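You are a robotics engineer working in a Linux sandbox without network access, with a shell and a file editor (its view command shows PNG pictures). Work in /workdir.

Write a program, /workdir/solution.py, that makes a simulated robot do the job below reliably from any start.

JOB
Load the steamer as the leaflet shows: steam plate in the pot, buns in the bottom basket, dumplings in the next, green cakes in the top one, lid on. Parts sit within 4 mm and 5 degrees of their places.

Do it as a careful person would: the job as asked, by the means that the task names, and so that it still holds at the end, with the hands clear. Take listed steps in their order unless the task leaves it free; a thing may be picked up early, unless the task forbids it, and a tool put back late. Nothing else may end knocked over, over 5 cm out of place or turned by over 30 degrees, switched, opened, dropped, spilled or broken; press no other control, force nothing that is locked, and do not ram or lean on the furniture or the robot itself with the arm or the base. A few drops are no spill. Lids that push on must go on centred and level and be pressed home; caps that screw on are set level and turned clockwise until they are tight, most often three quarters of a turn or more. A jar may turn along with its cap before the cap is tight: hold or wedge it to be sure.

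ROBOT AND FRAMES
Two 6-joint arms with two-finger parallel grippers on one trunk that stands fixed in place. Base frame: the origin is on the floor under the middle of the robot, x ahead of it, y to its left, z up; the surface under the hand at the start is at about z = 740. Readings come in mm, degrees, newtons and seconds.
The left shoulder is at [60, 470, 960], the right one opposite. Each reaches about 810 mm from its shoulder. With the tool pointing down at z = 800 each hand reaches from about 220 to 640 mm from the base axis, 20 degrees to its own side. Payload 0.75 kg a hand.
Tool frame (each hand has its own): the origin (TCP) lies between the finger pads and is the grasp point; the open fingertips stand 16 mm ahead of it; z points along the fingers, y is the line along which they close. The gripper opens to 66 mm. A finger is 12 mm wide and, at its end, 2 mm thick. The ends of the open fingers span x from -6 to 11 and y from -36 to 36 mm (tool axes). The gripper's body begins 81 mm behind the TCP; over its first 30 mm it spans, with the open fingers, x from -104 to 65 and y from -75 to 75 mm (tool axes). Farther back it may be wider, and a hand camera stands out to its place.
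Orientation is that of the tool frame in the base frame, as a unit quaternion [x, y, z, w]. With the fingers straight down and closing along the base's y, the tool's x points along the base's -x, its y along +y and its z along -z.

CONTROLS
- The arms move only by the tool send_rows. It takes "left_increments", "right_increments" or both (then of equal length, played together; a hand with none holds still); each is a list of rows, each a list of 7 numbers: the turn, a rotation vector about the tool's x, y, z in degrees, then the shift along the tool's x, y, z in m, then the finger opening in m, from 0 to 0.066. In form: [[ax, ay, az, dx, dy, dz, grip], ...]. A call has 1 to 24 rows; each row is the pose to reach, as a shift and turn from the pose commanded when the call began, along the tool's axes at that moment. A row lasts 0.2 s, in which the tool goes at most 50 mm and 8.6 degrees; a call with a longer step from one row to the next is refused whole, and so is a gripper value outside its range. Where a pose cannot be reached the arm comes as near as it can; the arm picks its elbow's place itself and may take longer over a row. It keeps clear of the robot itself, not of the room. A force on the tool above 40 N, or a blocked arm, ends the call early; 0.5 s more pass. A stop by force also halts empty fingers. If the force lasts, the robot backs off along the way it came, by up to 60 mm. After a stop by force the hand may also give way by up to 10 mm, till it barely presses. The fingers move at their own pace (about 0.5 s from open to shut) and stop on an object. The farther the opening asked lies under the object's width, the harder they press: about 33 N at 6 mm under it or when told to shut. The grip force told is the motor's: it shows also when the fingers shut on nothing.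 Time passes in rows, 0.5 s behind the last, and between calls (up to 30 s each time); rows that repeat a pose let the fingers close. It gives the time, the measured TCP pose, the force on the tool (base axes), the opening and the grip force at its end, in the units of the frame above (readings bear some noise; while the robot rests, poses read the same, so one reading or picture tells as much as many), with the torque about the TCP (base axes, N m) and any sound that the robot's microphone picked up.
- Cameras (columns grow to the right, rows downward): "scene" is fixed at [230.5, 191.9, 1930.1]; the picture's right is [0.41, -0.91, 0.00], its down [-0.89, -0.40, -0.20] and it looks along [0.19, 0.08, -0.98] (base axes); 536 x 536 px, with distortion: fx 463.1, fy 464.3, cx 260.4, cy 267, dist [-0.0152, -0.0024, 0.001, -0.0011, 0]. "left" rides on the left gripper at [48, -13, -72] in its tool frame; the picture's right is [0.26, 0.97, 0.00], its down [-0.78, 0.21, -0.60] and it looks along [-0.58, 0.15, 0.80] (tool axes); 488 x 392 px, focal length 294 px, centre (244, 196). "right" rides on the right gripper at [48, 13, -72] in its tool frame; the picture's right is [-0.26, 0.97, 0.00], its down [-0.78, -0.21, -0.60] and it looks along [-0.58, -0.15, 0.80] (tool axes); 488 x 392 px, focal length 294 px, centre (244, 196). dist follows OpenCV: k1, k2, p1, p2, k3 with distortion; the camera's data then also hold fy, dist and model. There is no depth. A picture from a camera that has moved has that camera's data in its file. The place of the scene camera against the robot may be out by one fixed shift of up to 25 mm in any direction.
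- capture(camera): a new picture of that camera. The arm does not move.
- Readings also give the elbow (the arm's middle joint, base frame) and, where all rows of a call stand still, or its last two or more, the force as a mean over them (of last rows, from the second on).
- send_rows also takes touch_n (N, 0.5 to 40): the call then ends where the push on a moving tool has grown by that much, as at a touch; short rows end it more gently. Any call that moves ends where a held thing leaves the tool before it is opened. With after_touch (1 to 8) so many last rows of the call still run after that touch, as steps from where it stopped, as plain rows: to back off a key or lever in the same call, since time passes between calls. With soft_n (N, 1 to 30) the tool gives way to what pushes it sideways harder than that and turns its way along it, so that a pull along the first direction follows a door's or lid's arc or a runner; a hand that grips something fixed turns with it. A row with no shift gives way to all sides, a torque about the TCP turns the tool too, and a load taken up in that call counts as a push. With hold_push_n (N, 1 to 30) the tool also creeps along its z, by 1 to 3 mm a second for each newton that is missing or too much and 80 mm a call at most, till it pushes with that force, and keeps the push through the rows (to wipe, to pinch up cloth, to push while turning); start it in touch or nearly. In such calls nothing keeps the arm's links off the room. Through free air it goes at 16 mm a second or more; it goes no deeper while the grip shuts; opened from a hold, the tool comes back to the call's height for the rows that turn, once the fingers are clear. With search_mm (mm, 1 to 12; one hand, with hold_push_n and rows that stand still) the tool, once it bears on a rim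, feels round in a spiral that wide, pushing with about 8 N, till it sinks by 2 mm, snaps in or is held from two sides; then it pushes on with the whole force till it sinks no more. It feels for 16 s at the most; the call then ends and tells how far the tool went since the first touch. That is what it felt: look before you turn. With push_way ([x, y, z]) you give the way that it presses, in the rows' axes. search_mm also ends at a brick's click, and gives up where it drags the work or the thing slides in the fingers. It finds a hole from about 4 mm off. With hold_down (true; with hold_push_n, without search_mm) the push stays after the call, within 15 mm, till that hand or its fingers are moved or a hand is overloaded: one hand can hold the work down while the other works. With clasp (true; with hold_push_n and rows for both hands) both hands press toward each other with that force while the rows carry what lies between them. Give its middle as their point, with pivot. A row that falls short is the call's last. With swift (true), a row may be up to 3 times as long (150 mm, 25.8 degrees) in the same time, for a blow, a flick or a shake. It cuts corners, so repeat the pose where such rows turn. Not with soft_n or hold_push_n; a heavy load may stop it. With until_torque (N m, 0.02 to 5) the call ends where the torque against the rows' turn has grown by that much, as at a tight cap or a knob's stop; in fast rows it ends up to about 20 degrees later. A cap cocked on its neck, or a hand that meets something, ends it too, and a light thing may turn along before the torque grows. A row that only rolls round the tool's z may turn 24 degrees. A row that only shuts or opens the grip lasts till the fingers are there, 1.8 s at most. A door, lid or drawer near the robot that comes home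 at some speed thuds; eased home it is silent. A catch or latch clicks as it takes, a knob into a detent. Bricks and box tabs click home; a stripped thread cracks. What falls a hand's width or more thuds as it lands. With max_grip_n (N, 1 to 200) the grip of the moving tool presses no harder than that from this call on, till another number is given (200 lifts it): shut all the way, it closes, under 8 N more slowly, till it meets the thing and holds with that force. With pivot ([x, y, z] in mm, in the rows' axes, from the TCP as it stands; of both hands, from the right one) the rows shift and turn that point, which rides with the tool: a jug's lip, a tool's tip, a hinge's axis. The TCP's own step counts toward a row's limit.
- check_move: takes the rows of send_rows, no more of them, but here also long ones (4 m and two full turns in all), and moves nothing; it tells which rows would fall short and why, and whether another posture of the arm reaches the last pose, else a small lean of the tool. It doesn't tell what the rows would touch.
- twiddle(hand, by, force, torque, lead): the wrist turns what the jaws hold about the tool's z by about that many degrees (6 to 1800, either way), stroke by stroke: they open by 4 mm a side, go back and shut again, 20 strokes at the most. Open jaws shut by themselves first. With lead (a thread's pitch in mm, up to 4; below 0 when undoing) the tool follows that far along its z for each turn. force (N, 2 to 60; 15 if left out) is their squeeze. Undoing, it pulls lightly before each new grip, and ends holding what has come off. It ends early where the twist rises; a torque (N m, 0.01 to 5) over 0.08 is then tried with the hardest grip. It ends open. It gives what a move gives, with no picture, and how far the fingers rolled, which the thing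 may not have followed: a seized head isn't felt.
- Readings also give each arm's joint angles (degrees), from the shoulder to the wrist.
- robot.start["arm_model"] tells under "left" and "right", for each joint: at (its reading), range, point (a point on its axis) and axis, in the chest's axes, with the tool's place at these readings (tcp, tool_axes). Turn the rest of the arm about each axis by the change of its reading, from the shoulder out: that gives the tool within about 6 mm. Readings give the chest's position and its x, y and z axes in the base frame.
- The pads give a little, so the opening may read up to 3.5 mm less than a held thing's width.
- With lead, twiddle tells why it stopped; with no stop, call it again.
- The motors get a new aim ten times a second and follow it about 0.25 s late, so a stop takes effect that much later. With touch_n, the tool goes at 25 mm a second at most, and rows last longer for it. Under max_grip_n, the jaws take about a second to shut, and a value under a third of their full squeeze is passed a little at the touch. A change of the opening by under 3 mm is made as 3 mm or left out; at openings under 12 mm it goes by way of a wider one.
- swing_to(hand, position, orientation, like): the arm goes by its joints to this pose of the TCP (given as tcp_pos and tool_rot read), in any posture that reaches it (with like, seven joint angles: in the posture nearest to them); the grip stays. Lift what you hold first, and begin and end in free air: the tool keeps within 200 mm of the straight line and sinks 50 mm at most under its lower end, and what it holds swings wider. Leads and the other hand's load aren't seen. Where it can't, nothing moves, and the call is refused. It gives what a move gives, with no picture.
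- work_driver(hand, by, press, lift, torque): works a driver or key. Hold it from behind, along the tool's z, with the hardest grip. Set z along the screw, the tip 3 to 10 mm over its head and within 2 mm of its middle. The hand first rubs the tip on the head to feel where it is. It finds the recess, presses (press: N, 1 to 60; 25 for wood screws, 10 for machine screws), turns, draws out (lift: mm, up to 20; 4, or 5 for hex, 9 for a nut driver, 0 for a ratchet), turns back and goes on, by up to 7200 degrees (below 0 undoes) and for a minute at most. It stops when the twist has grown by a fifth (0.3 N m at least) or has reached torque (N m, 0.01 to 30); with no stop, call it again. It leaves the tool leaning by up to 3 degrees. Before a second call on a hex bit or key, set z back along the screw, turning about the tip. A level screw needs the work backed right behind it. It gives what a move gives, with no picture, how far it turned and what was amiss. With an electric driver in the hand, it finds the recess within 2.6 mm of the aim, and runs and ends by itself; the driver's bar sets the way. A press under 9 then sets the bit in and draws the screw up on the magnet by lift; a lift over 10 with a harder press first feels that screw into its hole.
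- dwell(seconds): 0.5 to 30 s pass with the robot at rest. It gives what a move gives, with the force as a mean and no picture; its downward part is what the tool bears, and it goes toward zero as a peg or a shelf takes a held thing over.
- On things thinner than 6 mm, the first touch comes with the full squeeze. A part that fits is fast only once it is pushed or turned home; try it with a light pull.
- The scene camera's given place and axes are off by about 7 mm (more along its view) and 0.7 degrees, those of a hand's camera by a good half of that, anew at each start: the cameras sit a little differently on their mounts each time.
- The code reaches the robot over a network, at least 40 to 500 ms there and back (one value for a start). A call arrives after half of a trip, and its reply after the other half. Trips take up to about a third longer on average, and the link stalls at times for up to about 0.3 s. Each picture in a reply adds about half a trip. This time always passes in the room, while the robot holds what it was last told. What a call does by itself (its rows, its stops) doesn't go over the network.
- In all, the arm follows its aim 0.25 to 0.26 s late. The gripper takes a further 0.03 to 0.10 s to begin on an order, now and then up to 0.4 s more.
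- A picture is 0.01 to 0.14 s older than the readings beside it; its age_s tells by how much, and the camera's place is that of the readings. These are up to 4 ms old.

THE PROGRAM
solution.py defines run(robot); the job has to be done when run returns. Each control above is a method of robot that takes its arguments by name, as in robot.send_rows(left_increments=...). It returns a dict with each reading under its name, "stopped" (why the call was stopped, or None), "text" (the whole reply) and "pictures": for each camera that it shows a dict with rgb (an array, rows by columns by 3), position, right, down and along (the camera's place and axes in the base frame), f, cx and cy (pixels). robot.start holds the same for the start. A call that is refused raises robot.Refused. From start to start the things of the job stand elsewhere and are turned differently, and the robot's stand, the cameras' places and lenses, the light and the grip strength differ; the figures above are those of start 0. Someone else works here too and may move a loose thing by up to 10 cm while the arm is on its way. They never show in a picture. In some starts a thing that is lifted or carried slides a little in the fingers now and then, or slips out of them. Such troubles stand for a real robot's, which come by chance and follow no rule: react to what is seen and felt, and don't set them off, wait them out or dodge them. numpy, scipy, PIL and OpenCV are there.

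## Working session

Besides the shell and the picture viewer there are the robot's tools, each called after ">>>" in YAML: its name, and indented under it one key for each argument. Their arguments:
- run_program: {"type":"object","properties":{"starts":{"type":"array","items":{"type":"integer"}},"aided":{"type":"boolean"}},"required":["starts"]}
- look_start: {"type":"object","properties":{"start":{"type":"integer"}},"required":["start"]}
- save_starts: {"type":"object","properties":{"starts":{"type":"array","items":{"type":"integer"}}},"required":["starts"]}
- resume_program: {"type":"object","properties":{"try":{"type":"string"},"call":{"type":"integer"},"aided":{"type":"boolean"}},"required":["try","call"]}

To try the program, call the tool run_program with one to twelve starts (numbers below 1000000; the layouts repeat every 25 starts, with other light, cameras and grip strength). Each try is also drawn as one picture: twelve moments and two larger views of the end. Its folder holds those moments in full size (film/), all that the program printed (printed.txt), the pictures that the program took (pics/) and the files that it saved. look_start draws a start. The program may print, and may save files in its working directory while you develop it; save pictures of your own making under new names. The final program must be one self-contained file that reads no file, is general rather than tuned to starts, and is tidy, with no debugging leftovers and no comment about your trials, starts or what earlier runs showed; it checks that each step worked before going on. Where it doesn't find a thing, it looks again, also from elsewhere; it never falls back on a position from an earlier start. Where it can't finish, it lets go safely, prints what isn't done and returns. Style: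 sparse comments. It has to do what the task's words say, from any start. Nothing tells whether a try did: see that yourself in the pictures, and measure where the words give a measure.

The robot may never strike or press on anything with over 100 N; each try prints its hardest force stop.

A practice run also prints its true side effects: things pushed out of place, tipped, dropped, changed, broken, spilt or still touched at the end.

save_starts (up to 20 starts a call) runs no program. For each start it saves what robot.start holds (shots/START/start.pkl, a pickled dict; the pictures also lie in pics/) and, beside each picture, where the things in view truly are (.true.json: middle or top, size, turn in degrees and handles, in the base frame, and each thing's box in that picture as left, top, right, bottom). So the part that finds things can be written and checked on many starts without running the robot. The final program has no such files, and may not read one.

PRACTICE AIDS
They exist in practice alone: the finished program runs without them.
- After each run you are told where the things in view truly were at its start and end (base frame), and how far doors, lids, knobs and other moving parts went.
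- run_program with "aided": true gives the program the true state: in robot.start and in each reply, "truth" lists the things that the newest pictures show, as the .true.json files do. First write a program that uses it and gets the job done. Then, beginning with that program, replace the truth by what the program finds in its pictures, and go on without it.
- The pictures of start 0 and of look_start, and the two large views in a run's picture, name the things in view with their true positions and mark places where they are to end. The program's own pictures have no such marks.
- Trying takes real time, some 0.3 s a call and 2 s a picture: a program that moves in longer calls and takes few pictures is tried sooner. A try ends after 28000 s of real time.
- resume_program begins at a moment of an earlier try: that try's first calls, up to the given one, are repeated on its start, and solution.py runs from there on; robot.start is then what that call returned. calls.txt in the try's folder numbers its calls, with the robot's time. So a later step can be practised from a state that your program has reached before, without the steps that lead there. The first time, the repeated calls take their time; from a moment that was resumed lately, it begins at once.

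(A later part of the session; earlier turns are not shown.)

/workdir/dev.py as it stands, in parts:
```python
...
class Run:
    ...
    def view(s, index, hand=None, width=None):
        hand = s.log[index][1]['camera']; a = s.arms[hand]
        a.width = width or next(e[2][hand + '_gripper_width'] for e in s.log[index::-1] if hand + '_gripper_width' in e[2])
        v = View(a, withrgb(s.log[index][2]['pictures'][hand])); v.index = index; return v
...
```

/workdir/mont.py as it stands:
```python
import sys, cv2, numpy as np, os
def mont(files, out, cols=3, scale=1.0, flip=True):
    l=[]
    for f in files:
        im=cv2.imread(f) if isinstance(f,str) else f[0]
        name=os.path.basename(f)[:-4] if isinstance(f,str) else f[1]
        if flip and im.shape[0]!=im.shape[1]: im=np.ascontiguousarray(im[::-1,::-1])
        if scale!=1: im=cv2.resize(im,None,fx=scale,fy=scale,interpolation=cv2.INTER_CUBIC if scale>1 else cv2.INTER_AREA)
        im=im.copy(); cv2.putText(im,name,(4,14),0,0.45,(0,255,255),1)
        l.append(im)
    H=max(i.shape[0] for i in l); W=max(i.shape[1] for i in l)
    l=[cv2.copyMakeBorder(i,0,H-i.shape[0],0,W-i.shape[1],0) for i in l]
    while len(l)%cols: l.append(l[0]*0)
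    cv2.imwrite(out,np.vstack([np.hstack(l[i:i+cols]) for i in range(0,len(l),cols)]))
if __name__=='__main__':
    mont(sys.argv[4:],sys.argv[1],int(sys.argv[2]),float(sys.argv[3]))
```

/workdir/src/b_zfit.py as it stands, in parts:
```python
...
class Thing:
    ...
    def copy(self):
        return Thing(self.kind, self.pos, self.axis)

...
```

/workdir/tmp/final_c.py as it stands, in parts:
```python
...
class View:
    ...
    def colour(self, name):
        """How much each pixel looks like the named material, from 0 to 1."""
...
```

```bash
cd /workdir; awk '$1>=196 && $1<=226' runs/028_start127/notes.txt | cut -c1-200; sed -n 196,222p runs/028_start127/calls.txt | cut -c1-200; cat tmp/seq.py
```

```text
196   basket [-0.1 -0.1  0.1] 0.80 413
196   refit bun [614.6 316.1 859.7] [ 1.  -0.8  0.4] tilt 0.21 match 0.80 96
196   pleats True 64.87
196 SEATED basket [0.3 0.2 0.5] pot [0.3 0.2] 0.35 1.50 4
196   lies bun [ 1.1 -0.8  0.4] 0.21 0
196   lean 4.00 0.00 [10.9 12.3 10.  11.1 10.8 13.  12.5 14.  15.5 16.6]
196   plan left bun grasp 0 yaw 330.00 cost 1.52 9.33
196 TRANSFER left bun [336.9 251.7 747.5] [585.4 266.4 843. ] 0.00
196   plan left bun grasp 0 yaw 330.00 cost 1.52 9.33
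196    route ((0, np.int64(0)), (np.int64(0), np.int64(37)), (np.int64(37), 37)) 0.00 [256.7  91. ] 3
197    follow left 14 [-1.   1.  -1.4] [-0.   0.1  0.1  0.3  0.1 -0.3] 65.90 [ 0.  -0.   0.   0.1  0.1 -0. ]
198   refit bun [335.3 252.8 765.5] [-0.3  0.3  1.6] tilt 5.59 match 0.76 48
198   refit bun [412.5 251.6 764.6] [-0.7  0.7  0.1] tilt 6.12 match 0.65 40
198   refit dumpling [412.7 180.4 763. ] [-0.4  0.4 -0.1] tilt 0.33 match 0.80 46
198   refit dumpling [314.2 108.9 764.3] [-0.8  0.5 -0.4] tilt 0.97 match 0.72 68
198   plan left bun grasp 0 yaw 320.00 cost 1.20 9.01
198    route ((0, np.int64(0)), (np.int64(0), np.int64(60)), (np.int64(60), 60)) 0.00 [45.  28.4] 3
199    follow left 14 [-0.4  0.2  0.3] [-0.  -0.1  0.1  0.  -0.  -0. ] 65.90 [ 0.  -0.1  0.   0.1  0.1 -0. ]
200   refit bun [335.3 252.6 765.2] [-0.1 -0.2 -0.3] tilt 5.68 match 0.75 96
200   refit bun [412.5 250.9 764.9] [-0.  -0.7  0.3] tilt 5.95 match 0.72 34
200   refit bun [413.5 329.6 764.3] [ 0.4 -0.5 -0.1] tilt 4.50 match 0.68 21
200   refit dumpling [412.5 180.6 763.2] [-0.1  0.2  0.2] tilt 0.42 match 0.63 68
202    follow left 5 [-0.8  0.   0.4] [-0.1 -0.1  0.1 -0.   0.1 -0.2] 65.90 [ 0.  -0.1  0.1  0.1  0.1 -0.1]
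204 grasped bun 49.00 [-0.1 -0.5 -0.7]
204   inward [19.2 16.1 14. ] 0.34
205    follow left 3 [ 0.4 -0.5 -2. ] [-0.   0.5 -0.3 -0.   0.  -0. ] 49.00 [ 0.   0.  -0.   0.1  0.1 -0.1]
206    follow left 4 [-0.6 -0.1  0.8] [-0.1 -0.2  0.2  0.1 -0.  -0. ] 49.00 [-0.  -0.   0.   0.1  0.1 -0.1]
207    follow left 4 [-1.1  0.9 -1.9] [ 0.1  0.3  0.1 -0.1  0.1  0.2] 49.00 [-0.   0.1  0.   0.1  0.1 -0. ]
208   load [-0.7  0.8 -0.2] axis [-0.1 -0.2 -0. ] match 0.54 36 49.00
208   put 7.52
208    route ((0, np.int64(0)), (np.int64(0), np.int64(74)), (np.int64(74), 60)) 0.00 [33.6 17.3] 34
209 failed: the bun slipped out of the fingers
211    follow left 8 [-0.1  0.3 -3.6] [ 0.   0.5 -0.1 -0.   0.  -0.3] 55.40 [ 0.   0.2  0.   0.1  0.2 -0.1]
211 SEARCH bun [415.3 275.5 748. ]
211    route ((0, np.int64(0)), (np.int64(0), np.int64(59)), (np.int64(59), 59)) 0.00 [159.9 190.5] 3
212    follow left 4 [ 0.3  0.2 -2.5] [ 0.1  0.4  0.  -0.2 -0.1 -0. ] 65.90 [ 0.   0.3  0.   0.   0.1 -0.1]
214    route ((0, np.int64(0)), (np.int64(0), np.int64(50)), (np.int64(50), 50)) 0.00 [187.9 152.4] 3
215    follow left 13 [ 0.4 -1.3  1.1] [-0.2 -0.1 -0.   0.1 -0.3 -0.1] 65.90 [-0.   0.3  0.   0.   0.1 -0.2]
216    route ((0, np.int64(0)), (np.int64(0), np.int64(60)), (np.int64(60), 60)) 0.00 [153.1 173.8] 3
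217    follow left 16 [ 0.2 -0.5  2.6] [-0.  -0.5  0.1 -0.2 -0.2  0.1] 65.90 [-0.   0.1  0.1 -0.  -0.  -0.1]
218   refit bun [417.7 246.3 764.8] [ 5.2 -4.6 -0.1] tilt 5.47 match 0.80 101
218   refit bun [414.  330.4 764.1] [ 0.5  0.8 -0.2] tilt 4.70 match 0.82 126
218   refit dumpling [412.8 180.5 762.8] [ 0.3 -0.1 -0.4] tilt 0.39 match 0.68 148
218   refit cake [487.1 178.7 751. ] [ 1.1 -1.3  0.9] tilt 1.50 match 0.85 264
218    route ((0, np.int64(0)), (np.int64(0), np.int64(59)), (np.int64(59), 59)) 0.00 [174.5 190.5] 3
219    follow left 12 [0.3 0.2 1.9] [ 0.  -0.3  0.   0.  -0.   0.3] 65.90 [-0.   0.1  0.1 -0.  -0.  -0. ]
220   refit bun [418.  246.1 764.5] [ 0.3 -0.1 -0.3] tilt 4.65 match 0.79 134
220   refit bun [414.1 330.2 764. ] [ 0.1 -0.2 -0.1] tilt 4.46 match 0.79 176
220   refit dumpling [412.9 180.3 762.7] [ 0.1 -0.2 -0.1] tilt 0.36 match 0.62 216
220   refit cake [486.8 178.7 751.5] [-0.3  0.   0.4] tilt 2.52 match 0.83 352
220    route ((0, np.int64(0)), (np.int64(0), np.int64(50)), (np.int64(50), 50)) 0.00 [192.3 172.2] 3
223    follow left 49 [0.3 0.4 1.8] [ 0.  -0.  -0.3  0.   0.4  0.1] 65.90 [-0.   0.1 -0.   0.   0.1  0. ]
224   refit bun [418.1 245.9 764.3] [ 0.  -0.2 -0.2] tilt 3.99 match 0.79 175
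224   refit bun [414.1 330.1 764. ] [ 0.  -0.1 -0. ] tilt 3.38 match 0.76 220
224   refit dumpling [412.8 180.1 762.7] [-0.1 -0.1  0. ] tilt 0.07 match 0.57 261
224   refit cake [486.7 178.8 751.6] [-0.1  0.1  0.2] tilt 3.10 match 0.84 352
224 STOCK bun 1 left
224    route ((0, np.int64(0)), (np.int64(0), np.int64(33)), (np.int64(33), 33)) 0.00 [174.  188.5] 3
226    follow left 34 [ 0.   0.4 -1.3] [-0.   0.2 -0.   0.1 -0.   0.2] 65.90 [-0.   0.1 -0.   0.1  0.1  0.1]
196 464.2 s send_rows
197 464.3 s capture
198 469.5 s send_rows
199 469.6 s capture
200 470.9 s send_rows
201 473.3 s send_rows
202 475.6 s send_rows
203 476.8 s send_rows
204 478.8 s send_rows
205 480.9 s send_rows
206 483.1 s send_rows
207 483.2 s capture
208 486.9 s send_rows
209 488.3 s send_rows
210 491.2 s send_rows
211 493.5 s send_rows
212 494.3 s swing_to
213 494.4 s capture
214 498.4 s send_rows
215 498.5 s capture
216 504.6 s send_rows
217 504.6 s capture
218 510.1 s send_rows
219 510.1 s capture
220 516.2 s send_rows
221 520.4 s send_rows
222 524.3 s send_rows
import sys,glob,os,json,cv2,numpy as np
run,t0,t1=sys.argv[1],float(sys.argv[2]),float(sys.argv[3]); step=int(sys.argv[4]) if len(sys.argv)>4 else 1
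calls=[l.split() for l in open(run+'/calls.txt')]; caps=[(int(c[0]),float(c[1])) for c in calls if c[3]=='capture']
files=sorted([f for f in glob.glob(run+'/pics/*.png') if not os.path.basename(f).startswith('000')],key=lambda f:int(os.path.basename(f).split('_')[0]))
ims=[]
for (n,t),f in zip(caps,files):
    if t0<=t<=t1:
        im=cv2.resize(cv2.imread(f)[::-1,::-1],(244,196),interpolation=cv2.INTER_AREA); p=json.load(open(f[:-4]+'.json'))['position']
        cv2.putText(im,'%d %ds %s'%(n,t,os.path.basename(f)[:-4]),(2,12),0,.42,(0,255,255)); cv2.putText(im,'%d %d %d'%tuple(p),(2,26),0,.42,(0,255,255)); ims.append(im)
ims=ims[::step]; print(len(ims)); ims+=[ims[0]*0]*(-len(ims)%7)
cv2.imwrite('tmp/a.png',np.vstack([np.hstack(ims[i:i+7]) for i in range(0,len(ims),7)]))
```

```bash
cd /workdir; ls runs/028_start127/film; python3 - <<'E'
import cv2,glob,numpy as np
fs=sorted(glob.glob('runs/028_start127/film/*'))
ims=[cv2.imread(f) for f in fs]
print([(f.split('/')[-1],i.shape) for f,i in zip(fs,ims)])
sel=[i for i in ims if i.shape==ims[0].shape]
cv2.imwrite('tmp/b.png',np.vstack([np.hstack(sel[5:8]),np.hstack(sel[8:11])]))
E
python3 tmp/seq.py runs/028_start127 480 560
```

```text
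00_0s.png
01_42s.png
02_122s.png
03_201s.png
04_291s.png
05_464s.png
06_643s.png
07_981s.png
08_1149s.png
09_1355s.png
10_1670s.png
11_1861s.png
[('00_0s.png', (400, 640, 3)), ('01_42s.png', (400, 640, 3)), ('02_122s.png', (400, 640, 3)), ('03_201s.png', (400, 640, 3)), ('04_291s.png', (400, 640, 3)), ('05_464s.png', (400, 640, 3)), ('06_643s.png', (400, 640, 3)), ('07_981s.png', (400, 640, 3)), ('08_1149s.png', (400, 640, 3)), ('09_1355s.png', (400, 640, 3)), ('10_1670s.png', (400, 640, 3)), ('11_1861s.png', (400, 640, 3))]
13
```

View /workdir/tmp/b.png

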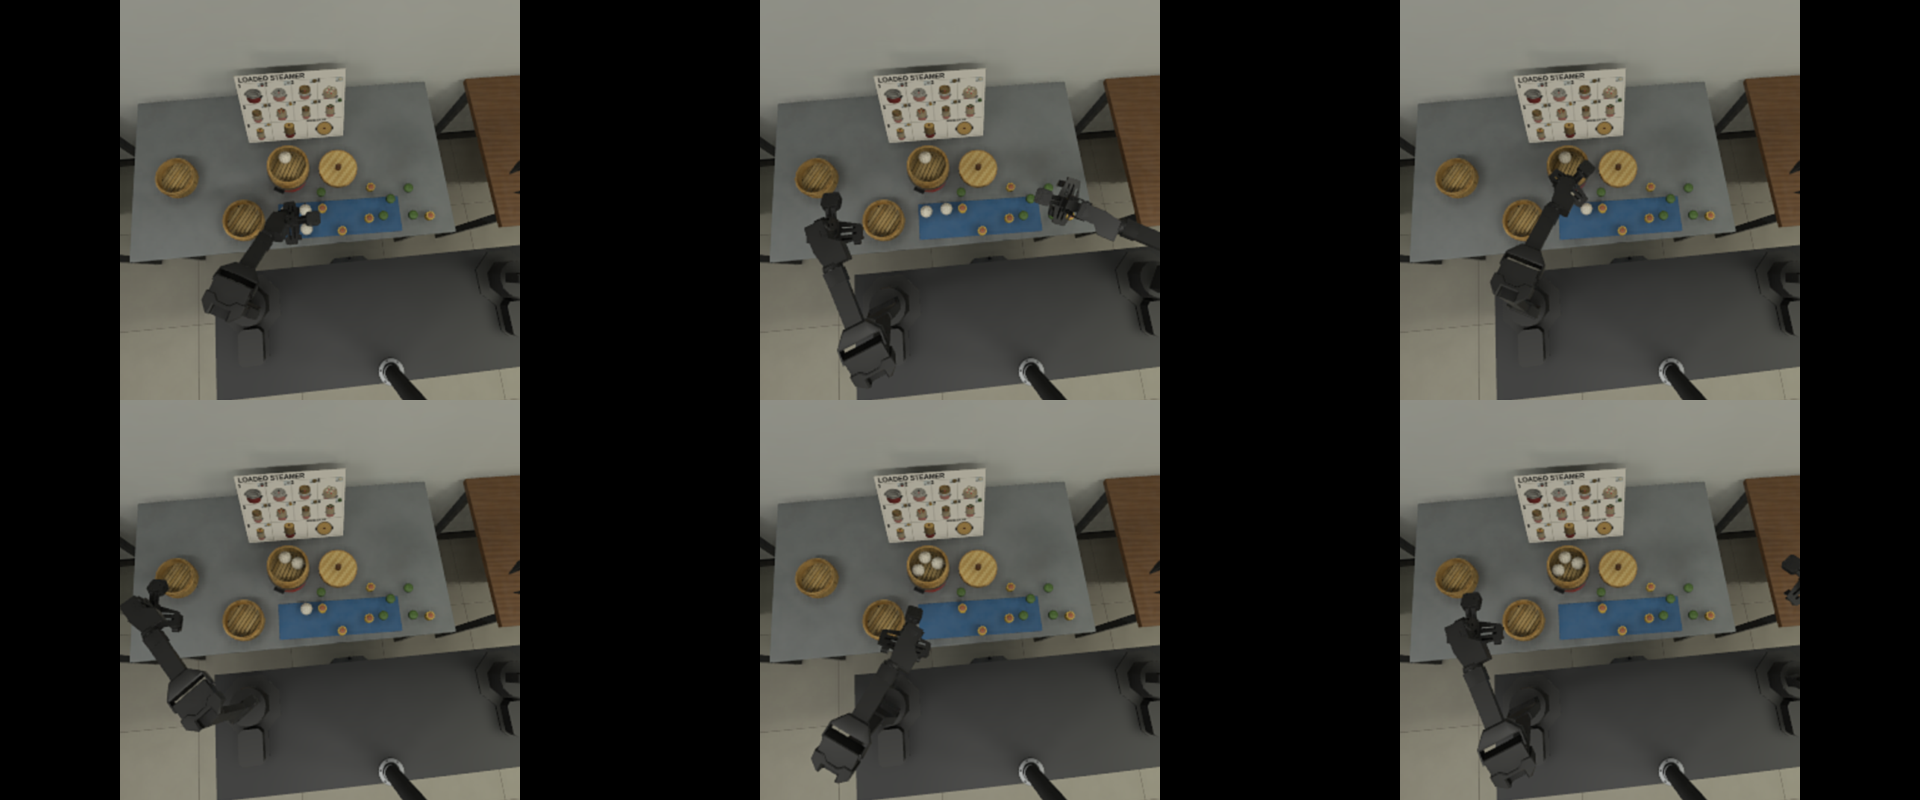

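View /workdir/tmp/a.png

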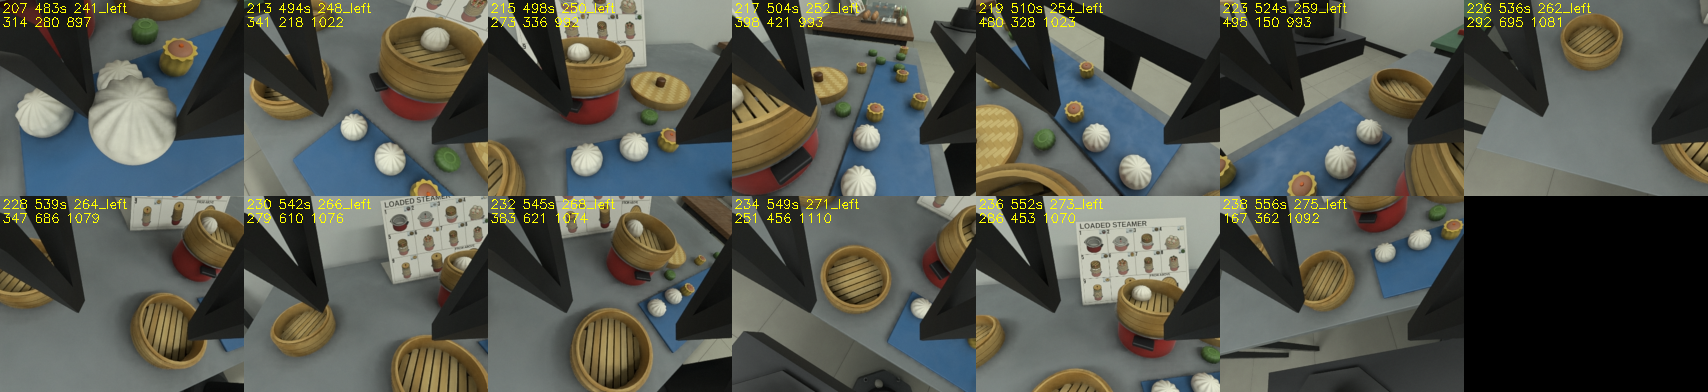

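```bash
cd /workdir; cat src/d_room.py
```

```text
# ---------------------------------------------------------------- the room and what fits in it

def finger_points():
    back = np.r_[0:53:6.5, 60, 70, 82]
    middle, half = 3 - .05 * back, np.minimum(6 + .33 * back, 31)
    inner, outer = .1 * back, np.minimum(2 + .42 * back, 27)
    return np.vstack([np.c_[middle + k * half, y, 16.5 - back]
                      for k, y in ((-1, inner), (1, inner), (-1, outer), (0, outer), (1, outer))])


FINGER_POINTS = finger_points()
HAND_BALLS = np.array([(x, y, -91, 15) for x in (-16, 8) for y in range(-63, 64, 21)]
                      + [(47, -13, -84, 13), (47, 13, -84, 13), (53, 0, -95, 14), (30, 0, -98, 16)]
                      + [(x, 0, -116, 25) for x in (-91, -65, -40)]
                      + [(0, 0, z, 33) for z in (-125, -160, -200)], float)
# Front and top of the robot's stand, with the distance that the arms keep from it.
PLATFORM = 178., 852.


def body(arm, q, width, load=None):
    """Centres and radii of balls that cover the hand, its load and the forearm."""
    elbow, wrist, rot = links(arm.hand, q + np.radians(arm.cal[:6]))
    points = np.vstack(fingers(FINGER_POINTS, width) + ([] if load is None else [load.put(load.shape.skin)]))
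    balls = np.vstack([np.c_[points, np.zeros(len(points))], HAND_BALLS])
    hand = wrist[:, None] + (balls[:, :3] + UP * HAND) @ np.swapaxes(rot, 1, 2)
    fore = wrist[:, None] + (elbow - wrist)[:, None] * np.linspace(.15, 1, 6)[:, None]
    return np.concatenate([hand, fore], 1) + arm.shift, np.r_[balls[:, 3], [42] * 6]


class Room:
    def __init__(self):
        self.things = []
        self.board = self.leaflet = self.extent = None

    def but(self, *things):
        return [t for t in self.things if t not in things]

    def off_board(self, points):
        if self.board is None:
            return np.full(points.shape[:-1], 999.)
        centre, axes, half = self.board
        return box(*np.moveaxis(abs((points[..., :2] - centre) @ axes) - half, -1, 0))

    def off_leaflet(self, points):
        if self.leaflet is None:
            return np.full(points.shape[:-1], 999.)
        normal, offset, middle = self.leaflet
        beside = np.maximum(abs(points[..., 1] - middle) - 250, points[..., 2] - TABLE - 300)
        return box(points @ normal - offset, beside)

    def level(self, points):
        return TABLE + BOARD * (self.off_board(points) < 0)

    def inward(self, points):
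        """Distance from the board's front edge, which runs close to the table's."""
        return points[..., 0] - (PLATFORM[0] if self.board is None else self.board[0][0] - self.board[2].min())

    def exposure(self, points):
        return np.exp(-self.inward(points) / 35)

    def real(self, thing):
        """False for the leaflet's drawings and for patterns on the floor."""
        return self.off_leaflet(thing.middle) > 10 and self.inward(thing.middle) > -65

    def gaps(self, points, radii, things):
        """For each set of balls, its distance to each obstacle."""
        x, z = points[..., 0], points[..., 2]
        gaps = [z - self.level(points) + np.where(radii > 0, -10, 4),
                box(x - PLATFORM[0], z - PLATFORM[1]), self.off_leaflet(points) - 8]
        gaps = list((np.array(gaps) - radii).min(2))
        for thing in things:
            close = norm(points - thing.middle) - radii < np.hypot(thing.shape.radius, thing.shape.height / 2) + 45
            if close.any():
                near = np.full((len(thing.shape.solids),) + close.shape, 45.)
                near[:, close] = thing.distances(points[close]) - np.broadcast_to(radii, close.shape)[close]
                gaps.extend(near.min(2))
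                if thing.kind == 'pot':
                    handles = box(norm((points - thing.pos)[..., :2]) - 102, abs(z - thing.pos[2] - 70) - 5)
                    gaps.append((handles - radii).min(1) + 2)
        return np.array(gaps)

    def rate(self, arm, pos, rot, ways, width, things, margin=0., slack=0.):
        """Cost of tool poses, each with the straight ways into it: infinite where out of reach."""
        shape, ways = pos.shape[:-1], [np.broadcast_to(w, pos.shape).reshape(-1, 3) for w in ways]
        pos, rot = pos.reshape(-1, 3), rot.reshape(-1, 3, 3)
        q = np.array([arm.joints(pos + way, rot) for way in [0] + ways])
        ok, cost = in_range(q, slack).all(0), np.full(len(pos), np.inf)
        if ok.any():
            q = q[:, ok]
            swept = [q[0]] + [q[0] + (end - q[0]) * k for end in q[1:] for k in (.4, 1)]
            gaps = self.gaps(*body(arm, np.vstack(swept), width), things)
            gaps = gaps.reshape(len(gaps), len(swept), -1).min(1) - margin
            d = np.degrees(q)
            cost[ok] = (10 * np.exp(-np.maximum(gaps, -30) / 3).sum(0)
                        + (1.5 * ramp(d[..., 2], 45, 29) + 4 * ramp(d[..., 2], 35, 29) + 3 * ramp(d[..., 4], 35, 12)
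                           + (d[..., 3] / 80) ** 2 + (d[..., 5] / 130) ** 2).max(0))
        return cost.reshape(shape)

    def route(self, arm, goal, things):
        """Joint waypoints to the goal that keep the hand and its load clear."""
        def stations(q):
            pos, rot = arm.pose(q)
            inward = unit((shoulder(arm.hand) - pos) * [1, 1, 0])
            ways = [0 * UP] + [turn(UP * angle) @ inward * back for back in (50, 110, 180) for angle in (0, 50, -50)]
            spots = np.array([pos + UP * up + way for up in (0, 40, 80, 130, 190, 260) for way in ways])
            near = arm.joints(spots[1:], rot)
            return np.vstack([q, near[in_range(near)]])

        def length(a, b):
            return np.hypot(norm(arm.pose(a)[0] - arm.pose(b)[0]), 80 * norm(a - b))

        def clearance(path):
            return self.gaps(*body(arm, path, max(arm.width, arm.opening), arm.load), things).min(0)

        @functools.lru_cache(None)
        def shortfall(a, b):
            path = np.linspace(nodes[a], nodes[b], int(length(nodes[a], nodes[b]) / 15) + 2)
            wanted = np.minimum(ends[0] + .25 * length(path, arm.q), ends[1] + .25 * length(path, goal))
            return max((np.minimum(wanted - 3, 24) - clearance(path)).max(), 0) if len(path) > 2 else 0.

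        ends = clearance(np.array([arm.q, goal]))
        outs, ins = stations(arm.q), stations(goal)
        nodes, best = np.vstack([outs, ins]), (np.inf, np.inf, None)
        total = length(outs, arm.q)[:, None] + length(outs[:, None], ins) + length(ins, goal)
        for i, j in zip(*np.unravel_index(np.argsort(total, axis=None), total.shape)):
            lack, legs = 0., [(0, i), (len(outs) + j, len(outs)), (i, len(outs) + j)]
            for leg in legs:
                if total[i, j] + 60 * lack < best[0]:
                    lack = max(lack, shortfall(*leg))
            if total[i, j] + 60 * lack < best[0]:
                best = total[i, j] + 60 * lack, lack, (legs[0], legs[2], legs[1])
        dbg('   route', best[2], float(best[1]), ends, shortfall.cache_info().misses)
        if best[1] > 15:
            raise Trouble('no clear way for the %s arm' % arm.hand)
        return np.vstack([np.linspace(nodes[a], nodes[b], 9)[1:] for a, b in best[2]])


def find_board(views):
    like, count = colour_map(views, 'blue', TABLE + BOARD)
    blue = cv2.morphologyEx(((like > .5) & (count > .5)).astype(np.uint8), cv2.MORPH_OPEN, np.ones((5, 5)))
    if blue.sum() < 1000:
        return None
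    centre, size, angle = cv2.minAreaRect(GRID[blue > 0][:, :2].astype(np.float32))
    return np.array(centre), about(2, np.radians(angle))[:2, :2], np.array(size) / 2 + CELL / 2


def find_leaflet(points, pot):
    rel = points - pot.pos
    points = points[(rel[:, 2] > 40) & (rel[:, 0] > 110) & (rel[:, 0] < 420) & (abs(rel[:, 1]) < 320)]
    if len(points) < 12:
        return None
    middle = np.median(points, axis=0)
    rel = points - middle
    a, b, c = least_squares(lambda v: np.r_[rel[:, 0] - rel[:, 1:] @ v[:2] - v[2], 20 * v[:2]], [0, .5, 0],
                            loss='cauchy', f_scale=4).x
    normal = unit(np.array([-1, a, b]))
    return normal, normal @ (middle + [c, 0, 0]), np.mean(np.percentile(points[:, 1], [5, 95]))


# ---------------------------------------------------------------- grasps

PINCH = np.array([3., 0., 9.])
# Radius and height of the spot that is pinched, its width, the force.
GRIPS = {'plate': (0, 13.5, 17, 25), 'lid': (0, 35, 25, 30), 'basket': (76.5, 29, 12, 40),
         'bun': (0, 13, 49, 4), 'dumpling': (0, 16, 35, 4), 'cake': (0, 13, 38, 4)}
YAWS = np.arange(0, 360, 10.)
APPROACH, LIFT = 45., 50.


def tumbled(thing):
    return thing.kind in FOOD and thing.tilt > 40


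def grasps(thing):
    """Tool poses in the thing's own frame, and a cost for each."""
    radius, height = GRIPS[thing.kind][:2]
    lean, side = np.arange(-12, 55, 6.), 0
    if radius:
        lean, side = np.array(list(itertools.product(np.arange(-18, 19, 6.), (1, -1)))).T
    cost = (lean / (8 if radius else 28)) ** 2
    if tumbled(thing):
        lean = np.arange(-174, 181, 6.)
        lean = lean[abs(abs(lean) - thing.tilt) < 58]
        height, cost = min(height, thing.shape.height - height), 0 * lean
    rot = tool(0, lean)
    return np.outer(side, [0, radius, 0]) + UP * height - rot @ PINCH, rot, cost


def tipped(shape, pos, rot, tip):
    """These tool poses once the thing is tipped about the fingers' line, so that they stand steeper."""
    if not tip:
        return pos, rot
    lean = np.degrees(np.arctan2(-rot[:, 2, 0], -rot[:, 2, 2]))
    spin = turn(rot[..., 1] * np.where(lean > 6, tip, -tip)[:, None])
    return np.einsum('gij,gj->gi', spin, pos) - np.outer((spin[:, 2] @ shape.dome.T).min(1), UP), spin @ rot


def around(thing, pos, rot, yaws):
    """Tool poses for each of these grasps, turned about the thing's axis by each yaw."""
    spin = upright(thing.axis) @ about(2, np.radians(yaws))
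    return thing.pos + np.einsum('yij,gj->gyi', spin, pos), spin @ rot[:, None]


def heading(rot):
    return np.degrees(np.arctan2(-rot[..., 0, 1], rot[..., 1, 1]))


def between(a, b):
    return np.degrees(Rot.from_matrix(np.swapaxes(a, -1, -2) @ b).magnitude())
```

```bash
cd /workdir; for d in runs/0{1,2}*_start*; do [ -f $d/notes.txt ] && grep -H -A6 'slipped out' $d/notes.txt | grep -v '   follow\|   route' | grep 'slipped\|SEARCH' | tr '\n' ' ' | sed 's#runs/##g; s#/notes.txt##g' | cut -c1-330 && echo; done | grep -v '^$' | tail -50
```

```text
014_start1:910 failed: the lid slipped out of the fingers 014_start1-912 SEARCH lid [471.4  49.9 740. ] 014_start1:1096 failed: the lid slipped out of the fingers 014_start1-1098 SEARCH lid [515.1   6.5 740. ] 
015_start10:107 failed: the bun slipped out of the fingers 015_start10-109 SEARCH bun [388.5  25.7 748. ] 
015_start13:103 failed: the cake slipped out of the fingers 015_start13-105 SEARCH cake [402.1  72.5 748. ] 
015_start2:683 failed: the cake slipped out of the fingers 015_start2-685 SEARCH cake [328.7 -84.  748. ] 
015_start23:108 failed: the dumpling slipped out of the fingers 015_start23-110 SEARCH dumpling [388.7 -24.1 748. ] 
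015_start8:259 failed: the bun slipped out of the fingers 015_start8-261 SEARCH bun [364.7 177.5 748. ] 015_start8:709 failed: the cake slipped out of the fingers 015_start8-711 SEARCH cake [522.1  29.3 740. ] 015_start8:953 failed: the cake slipped out of the fingers 015_start8-955 SEARCH cake [619.4 216.7 935.2] 
016_start1:524 failed: the dumpling slipped out of the fingers 016_start1-526 SEARCH dumpling [321.  -15.2 748. ] 016_start1:711 failed: the cake slipped out of the fingers 016_start1-713 SEARCH cake [347.3   2.  748. ] 
016_start10:238 failed: the basket slipped out of the fingers 016_start10-240 SEARCH basket [651.4 369.5 740. ] 016_start10:828 failed: the cake slipped out of the fingers 016_start10-830 SEARCH cake [ 474.4 -229.8  748. ] 
016_start11:132 failed: the basket slipped out of the fingers 016_start11-134 SEARCH basket [579.3 456.9 740. ] 016_start11:261 failed: the bun slipped out of the fingers 016_start11-263 SEARCH bun [565.3 292.8 843.1] 
016_start17:209 failed: the basket slipped out of the fingers 016_start17-211 SEARCH basket [592.8 315.4 740. ] 016_start17:612 failed: the cake slipped out of the fingers 016_start17-614 SEARCH cake [330.3 -84.9 748. ] 016_start17:713 failed: the cake slipped out of the fingers 016_start17-715 SEARCH cake [ 387.2 -292.7  748. ]
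016_start20:151 failed: the basket slipped out of the fingers 016_start20-153 SEARCH basket [576.  374.6 740. ] 
018_start12:597 failed: the cake slipped out of the fingers 018_start12-599 SEARCH cake [324.7 -58.2 748. ] 
018_start41:310 failed: the bun slipped out of the fingers 018_start41-312 SEARCH bun [417.5 124.6 748. ] 018_start41:555 failed: the dumpling slipped out of the fingers 018_start41-557 SEARCH dumpling [421.8 -97.3 748. ] 
018_start47:396 failed: the dumpling slipped out of the fingers 018_start47-398 SEARCH dumpling [407.5  78.2 748. ] 018_start47:579 failed: the dumpling slipped out of the fingers 018_start47-581 SEARCH dumpling [282.9 104.7 748. ] 
020_start0:318 failed: the cake slipped out of the fingers 020_start0-320 SEARCH cake [ 364.  -119.8  748. ] 
020_start4:302 failed: the dumpling slipped out of the fingers 020_start4-304 SEARCH dumpling [412.9  -5.8 748. ] 
021_start50:1032 failed: the cake slipped out of the fingers 021_start50-1034 SEARCH cake [300.3 -42.2 748. ] 021_start50:1085 failed: the cake slipped out of the fingers 021_start50-1087 SEARCH cake [ 358.6 -118.7  748. ] 
021_start51:274 failed: the basket slipped out of the fingers 021_start51-276 SEARCH basket [549.3 435.7 740. ] 021_start51:377 failed: the bun slipped out of the fingers 021_start51-379 SEARCH bun [296.7 233.1 748. ] 
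021_start52:79 failed: the bun slipped out of the fingers 021_start52-81 SEARCH bun [410.  333.6 748. ] 021_start52:910 failed: the dumpling slipped out of the fingers 021_start52-912 SEARCH dumpling [ 344.3 -262.   740. ] 
021_start53:501 failed: the basket slipped out of the fingers 021_start53-503 SEARCH basket [416.7 347.9 740. ] 021_start53:780 failed: the basket slipped out of the fingers 021_start53-782 SEARCH basket [460.2 609.5 740. ] 021_start53:1026 failed: the cake slipped out of the fingers 021_start53-1028 SEARCH cake [ 555.8 -384.3  
021_start56:557 failed: the bun slipped out of the fingers 021_start56-559 SEARCH bun [393.6  72.5 748. ] 
021_start59:968 failed: the cake slipped out of the fingers 021_start59-970 SEARCH cake [368.3 -37.6 748. ] 
022_start60:696 failed: the cake slipped out of the fingers 022_start60-698 SEARCH cake [432.6 -10.1 748. ] 
022_start66:827 failed: the cake slipped out of the fingers 022_start66-829 SEARCH cake [592.3 143.7 934.7] 
022_start67:294 failed: the bun slipped out of the fingers 022_start67-296 SEARCH bun [337.8  42.2 748. ] 022_start67:852 failed: the cake slipped out of the fingers 022_start67-854 SEARCH cake [337.  -41.3 748. ] 
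022_start68:235 failed: the bun slipped out of the fingers 022_start68-237 SEARCH bun [295.   95.6 740. ] 
022_start69:221 failed: the bun slipped out of the fingers 022_start69-223 SEARCH bun [361.1 141.1 748. ] 
023_start72:432 failed: the dumpling slipped out of the fingers 023_start72-434 SEARCH dumpling [438.3  46.5 740. ] 023_start72:765 failed: the cake slipped out of the fingers 023_start72-767 SEARCH cake [ 359.1 -255.6  748. ] 023_start72:955 failed: the lid slipped out of the fingers 023_start72-957 SEARCH lid [518.4 -49.1 740.
023_start73:164 failed: the plate slipped out of the fingers 023_start73-166 SEARCH plate [ 588.3 -147.8  740. ] 023_start73:379 failed: the bun slipped out of the fingers 023_start73-381 SEARCH bun [467.3 189.6 748. ] 
023_start75:454 failed: the dumpling slipped out of the fingers 023_start75-456 SEARCH dumpling [499.7 -62.  740. ] 
023_start76:127 failed: the plate slipped out of the fingers 023_start76-129 SEARCH plate [ 496.6 -149.8  740. ] 023_start76:328 failed: the bun slipped out of the fingers 023_start76-330 SEARCH bun [289.8 136.  748. ] 023_start76:738 failed: the cake slipped out of the fingers 023_start76-740 SEARCH cake [ 369.2 -137.8  748. ] 
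023_start77:668 failed: the cake slipped out of the fingers 023_start77-670 SEARCH cake [ 432.7 -109.4  748. ] 023_start77:816 failed: the cake slipped out of the fingers 023_start77-818 SEARCH cake [421.   19.9 748. ] 
023_start78:123 failed: the dumpling slipped out of the fingers 023_start78-125 SEARCH dumpling [399.1 -43.7 748. ] 023_start78:755 failed: the dumpling slipped out of the fingers 023_start78-757 SEARCH dumpling [557.5 340.8 740. ] 023_start78:1120 failed: the cake slipped out of the fingers 023_start78-1122 SEARCH cake [444.6  
023_start83:167 failed: the plate slipped out of the fingers 023_start83-169 SEARCH plate [ 617.  -153.7  740. ] 023_start83:189 failed: the plate slipped out of the fingers 023_start83-191 SEARCH plate [ 614.8 -155.2  740. ] 023_start83:295 failed: the bun slipped out of the fingers 023_start83-297 SEARCH bun [393.5 257.6 748. 
025_start100:103 failed: the plate slipped out of the fingers 025_start100-105 SEARCH plate [ 675.2 -112.6  740. ] 
025_start103:175 failed: the plate slipped out of the fingers 025_start103-177 SEARCH plate [355.1 -36.4 748. ] 025_start103:506 failed: the dumpling slipped out of the fingers 025_start103-508 SEARCH dumpling [530.8 147.9 890.5] 025_start103:851 failed: the cake slipped out of the fingers 025_start103-853 SEARCH cake [412.8 -53
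025_start106:269 failed: the bun slipped out of the fingers 025_start106-271 SEARCH bun [370.4 117.8 748. ] 025_start106:557 failed: the dumpling slipped out of the fingers 025_start106-559 SEARCH dumpling [404.1  -9.9 748. ] 
025_start86:677 failed: the cake slipped out of the fingers 025_start86-679 SEARCH cake [401.  -15.7 748. ] 
025_start97:611 failed: the cake slipped out of the fingers 025_start97-613 SEARCH cake [ 422.8 -179.   740. ] 025_start97:750 failed: the cake slipped out of the fingers 025_start97-752 SEARCH cake [496.8 150.3 740. ] 
028_start108:756 failed: the cake slipped out of the fingers 028_start108-758 SEARCH cake [464.7  94.4 748. ] 
028_start119:186 failed: the bun slipped out of the fingers 028_start119-188 SEARCH bun [405.4 212.2 740. ] 028_start119:865 failed: the lid slipped out of the fingers 028_start119-867 SEARCH lid [528.  -60.3 740. ] 
028_start127:209 failed: the bun slipped out of the fingers 028_start127-211 SEARCH bun [415.3 275.5 748. ] 
028_start129:688 failed: the cake slipped out of the fingers 028_start129-690 SEARCH cake [ 370.8 -186.   748. ] 
```

```bash
cd /workdir; grep -n 'wall\|failed\|  pot \|SEATED' runs/028_start124/notes.txt | cut -c1-130 | grep -B3 -A6 'failed' | head -90; cat runs/028_start124/printed.txt; grep -n 'def red_wall' -A32 src/*.py | cut -d- -f3- | head -50
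```

```text
101:76   pot [566.4 198.5 741. ] [-0.2  0.2  0.1] 0.88 861 [[-12.0, 157.0, 308.0], [-141.0, 65.0, 306.0], [-129.0, -92.0, 307.0]]
102:77   wall [-31.2   5.1   0. ]
182:126   wall [28.4 -5.   0. ]
183:126 failed: the pot had been moved
201:142   pot [595.3 189.5 738.5] [ 0.5 -4.  -2.5] 0.44 852 [[-53.0, 147.0, 308.0], [-140.0, 66.0, 304.0], [-130.0, -91.0, 308.0]]
208:149   pot [566.3 198.5 741. ] [ 0.1 -0.3  0.1] 0.87 851 [[-11.0, 157.0, 304.0], [-141.0, 68.0, 306.0], [-130.0, -90.0, 307.0]]
209:150   wall [27.4 -6.8  0. ]
237:164   wall [0.7 1.4 0. ]
251:178   pot [566.3 198.6 741.1] [-0.   0.   0.1] 0.85 630 [[-11.0, 157.0, 324.0], [-142.0, 66.0, 325.0], [-128.0, -90.0, 326.0]]
252:179   wall [0.5 1.6 0. ]
256:179 SEATED plate [ 0.8 -0.6  0.1] pot [ 0.8 -0.6] 0.33 0.00 0.47
274:192   wall [-28.7   5.1   0. ]
275:192 failed: the pot had been moved
293:209   pot [547.6 205.9 739.8] [ 9.9  2.2 -1.3] 0.52 670 [[-11.0, 156.0, 325.0], [-141.0, 67.0, 324.0], [-130.0, -91.0, 324.0]]
300:216   pot [566.1 198.6 741.3] [-0.1 -0.5  0.2] 0.86 626 [[-12.0, 158.0, 329.0], [-143.0, 67.0, 324.0], [-131.0, -91.0, 326.0]]
301:217   wall [ 0.5 -0.9  0. ]
322:229   wall [ 0.3 -0.9  0. ]
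337:244   pot [566.2 198.4 741.3] [ 0.  -0.2 -0. ] 0.79 90 [[-12.0, 156.0, 341.0], [-142.0, 67.0, 341.0], [-129.0, -91.0, 341.0]]
338:245   wall [-1.1  0.6  0. ]
--
715:476   wall [-0.5 -0.2  0. ]
731:487 SEATED basket [-1.   0.2  0.1] pot [-1.   0.2] 0.06 1.00 4
755:500   wall [-27.6   6.8   0. ]
756:500 failed: the pot had been moved
774:518   pot [545.8 200.9 741.2] [ 7.1 -4.5  0. ] 0.37 60 [[-12.0, 157.0, 361.0], [-143.0, 68.0, 362.0], [-130.0, -90.0, 364.0]]
781:525   pot [566.4 198.7 741.2] [-0.1 -0.   0. ] 0.80 95 [[-52.0, 148.0, 362.0], [-142.0, 66.0, 363.0], [-148.0, -55.0, 363.0]]
782:526   wall [0.  0.5 0. ]
793:530 SEATED basket [-1.4  0.3  0.3] pot [-1.4  0.3] 0.03 0.50 4
857:573   wall [ 0.5 -1.2  0. ]
878:588 SEATED basket [-1.4  0.3  0.3] pot [-1.4  0.3] 0.03 0.50 4
trying again: the pot had been moved
trying again: the pot had been moved
trying again: the pot had been moved
the steamer is loaded
calls 886 real 2505 cpu 209
src/b_zfit.py:345:def red_wall(view, pot):
    """Where the middle of the pot's red wall shows, or None."""
    red = (view.colour('red') * view.free > .5).astype(np.uint8)
    stats, centres = (a[1:] for a in cv2.connectedComponentsWithStats(red)[2:])
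    rays = np.c_[(centres - CENTRE) / FOCAL, np.ones(len(centres))] @ view.axes.T
    spots = view.pos + rays * (pot.pos[2] + 40 - view.pos[2]) / rays[:, 2:]
    areas = stats[:, cv2.CC_STAT_AREA] * (norm(spots - pot.middle) < 240)
    return spots[np.argmax(areas)] if (areas > 150).any() else None
```

```bash
cd /workdir; sed -n 1,80p dev.py
```

```text
"""Offline helpers: load the sources and recorded runs."""
import glob, pickle, json, sys, os, time
import numpy as np, cv2
np.set_printoptions(precision=2, suppress=True, linewidth=200)
from mont import mont
SRC = sorted(glob.glob('/workdir/src/[a-y]_*.py'))
for _f in SRC: exec(compile(open(_f).read(), _f, 'exec'))
def loadlog(run):
    log = pickle.load(open(f'{run}/log.pkl', 'rb'))
    files = [f for f in sorted(glob.glob(f'{run}/pics/*.png'), key=lambda f: int(os.path.basename(f).split('_')[0])) if not os.path.basename(f).startswith('000')]
    caps = [e for e in log if e[0] == 'capture']
    for e, f in zip(caps, files):
        assert e[1]['camera'] in f
        e[2]['pictures'][e[1]['camera']]['file'] = f
    return log
def withrgb(p):
    return dict(p, rgb=np.ascontiguousarray(cv2.imread(p['file'])[..., ::-1]))
class Fake:
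    def __init__(s, log): s.start = log[0][2]
def survey(run):
    log = loadlog(run); out = {}
    for h in ('left', 'right'):
        a = Arm(Fake(log), h)
        out[h] = a, [View(a, withrgb(e[2]['pictures'][h])) for e in log if e[0] == 'capture' and e[1]['camera'] == h]
    truth = {(t['name'], tuple(t['centre'])): t for e in log for t in e[2].get('truth') or []}
    return out, list(truth.values())
def draw(view, things, k=1., crop=None):
    im = cv2.resize(view.rgb[..., ::-1], None, fx=k, fy=k, interpolation=cv2.INTER_CUBIC).copy()
    for t in things:
        if unit(t.middle - view.pos) @ view.axes[:, 2] < .3: continue
        for pts, col, own in curves(t, view):
            px = view.project(pts); ok = sample(view.free, px) > .9
            if ok.any(): ok[ok] = ~hidden(pts[ok], view.pos, [o for o in things if o is not t] + [t] * own)
            for p in (px[ok] + .5) * k - .5: cv2.circle(im, tuple((p * 16).astype(int)), 14, (255, 0, 255) if col else (0, 255, 255), -1, cv2.LINE_AA, 4)
    if crop is not None:
        c = ((view.project(crop[0][None])[0] + .5) * k).astype(int); r = crop[1]
        im = cv2.getRectSubPix(im, (2 * r, 2 * r), tuple(map(float, c)))
    return np.ascontiguousarray(im[::-1, ::-1])
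KIND = lambda n: [k for k in ('pot', 'plate', 'basket', 'lid', 'bun', 'dumpling', 'cake', 'board') if k in n][0]
class End(BaseException): pass
class Replay:
    class Refused(Exception): pass
    def __init__(s, run, stop=None):
        s.log = loadlog(run); s.start = s.log[0][2]; s.i = 1; s.stop = stop or len(s.log)
    def __getattr__(s, name):
        def call(**k):
            if s.i >= s.stop or s.log[s.i][0] != name: raise End('%d %s' % (s.i, name))
            r = dict(s.log[s.i][2]); s.i += 1
            if 'refused' in r: raise s.Refused(r['refused'])
            if r.get('pictures'): r['pictures'] = {h: withrgb(p) for h, p in r['pictures'].items()}
            return r
        return call
def replay(run, stop=None, fn='load'):
    r = Replay(run, stop); job = Job(r)
    try: getattr(job, fn)()
    except End as e: print('end', e)
    except Trouble as e: print('trouble', e)
    return job
def spy_fits(run, stop=None):
    """Replays a run; returns job and list of (call index, guess, views, others, kwargs, result)."""
    global fit
    r = Replay(run, stop); job = Job(r); fits = []; real = fit
    def spy(thing, views, others=(), **k):
        out = real(thing, views, others, **k); fits.append((r.i, thing.copy(), list(views), [o.copy() for o in others], k, out)); return out
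    fit = spy
    try: job.load()
    except (End, Trouble) as e: print('end', e)
    fit = real
    return job, fits
class Run:
    def __init__(s, run):
        s.name = run; s.log = loadlog(run); d = pickle.load(open(run + '/fits.pkl', 'rb')); s.fits = d['fits']; s.arms = {}
        for h, (cal, shift, grey) in d['arms'].items():
            a = s.arms[h] = Arm(Fake(s.log), h); a.cal, a.shift, a.grey = cal, shift, grey
        s.first = next(i for i, e in enumerate(s.log) if e[0] == 'capture' and e[1]['camera'] == 'right')
    def view(s, index, hand=None, width=None):
        hand = s.log[index][1]['camera']; a = s.arms[hand]
        a.width = width or next(e[2][hand + '_gripper_width'] for e in s.log[index::-1] if hand + '_gripper_width' in e[2])
        v = View(a, withrgb(s.log[index][2]['pictures'][hand])); v.index = index; return v
    def case(s, f):
```

```bash
cd /workdir; cat > tmp/wall2.py <<'E'
import sys; sys.path.insert(0,'/workdir')
from dev import *
R=Run('runs/028_start124'); ims=[]
for i in (77,126,150,164,192,217):
    j=next(k for k in range(i,i-4,-1) if R.log[k][0]=='capture' and R.log[k][1]['camera']=='right')
    v=R.view(j); red=(v.colour('red')*v.free>.5).astype(np.uint8)
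    st,ce=(a[1:] for a in cv2.connectedComponentsWithStats(red)[2:])
    print(j,[(int(s[4]),np.round(c).tolist()) for s,c in zip(st,ce) if s[4]>30])
    im=v.rgb[...,::-1].copy(); cs,_=cv2.findContours(red,cv2.RETR_LIST,cv2.CHAIN_APPROX_NONE); cv2.drawContours(im,cs,-1,(0,255,255),1)
    ims.append(im[::-1,::-1])
cv2.imwrite('tmp/a.png',np.vstack([np.hstack(ims[:3]),np.hstack(ims[3:])]))
E
python3 tmp/wall2.py
```

```text
76 [(696, [247.0, 254.0]), (410, [217.0, 258.0]), (57, [314.0, 324.0])]
125 [(1087, [236.0, 255.0]), (54, [314.0, 324.0])]
149 [(1103, [236.0, 254.0]), (75, [315.0, 324.0])]
163 [(1109, [236.0, 254.0]), (70, [315.0, 324.0])]
191 [(679, [248.0, 253.0]), (386, [217.0, 256.0]), (65, [315.0, 324.0])]
216 [(1156, [236.0, 254.0]), (73, [315.0, 324.0])]
```

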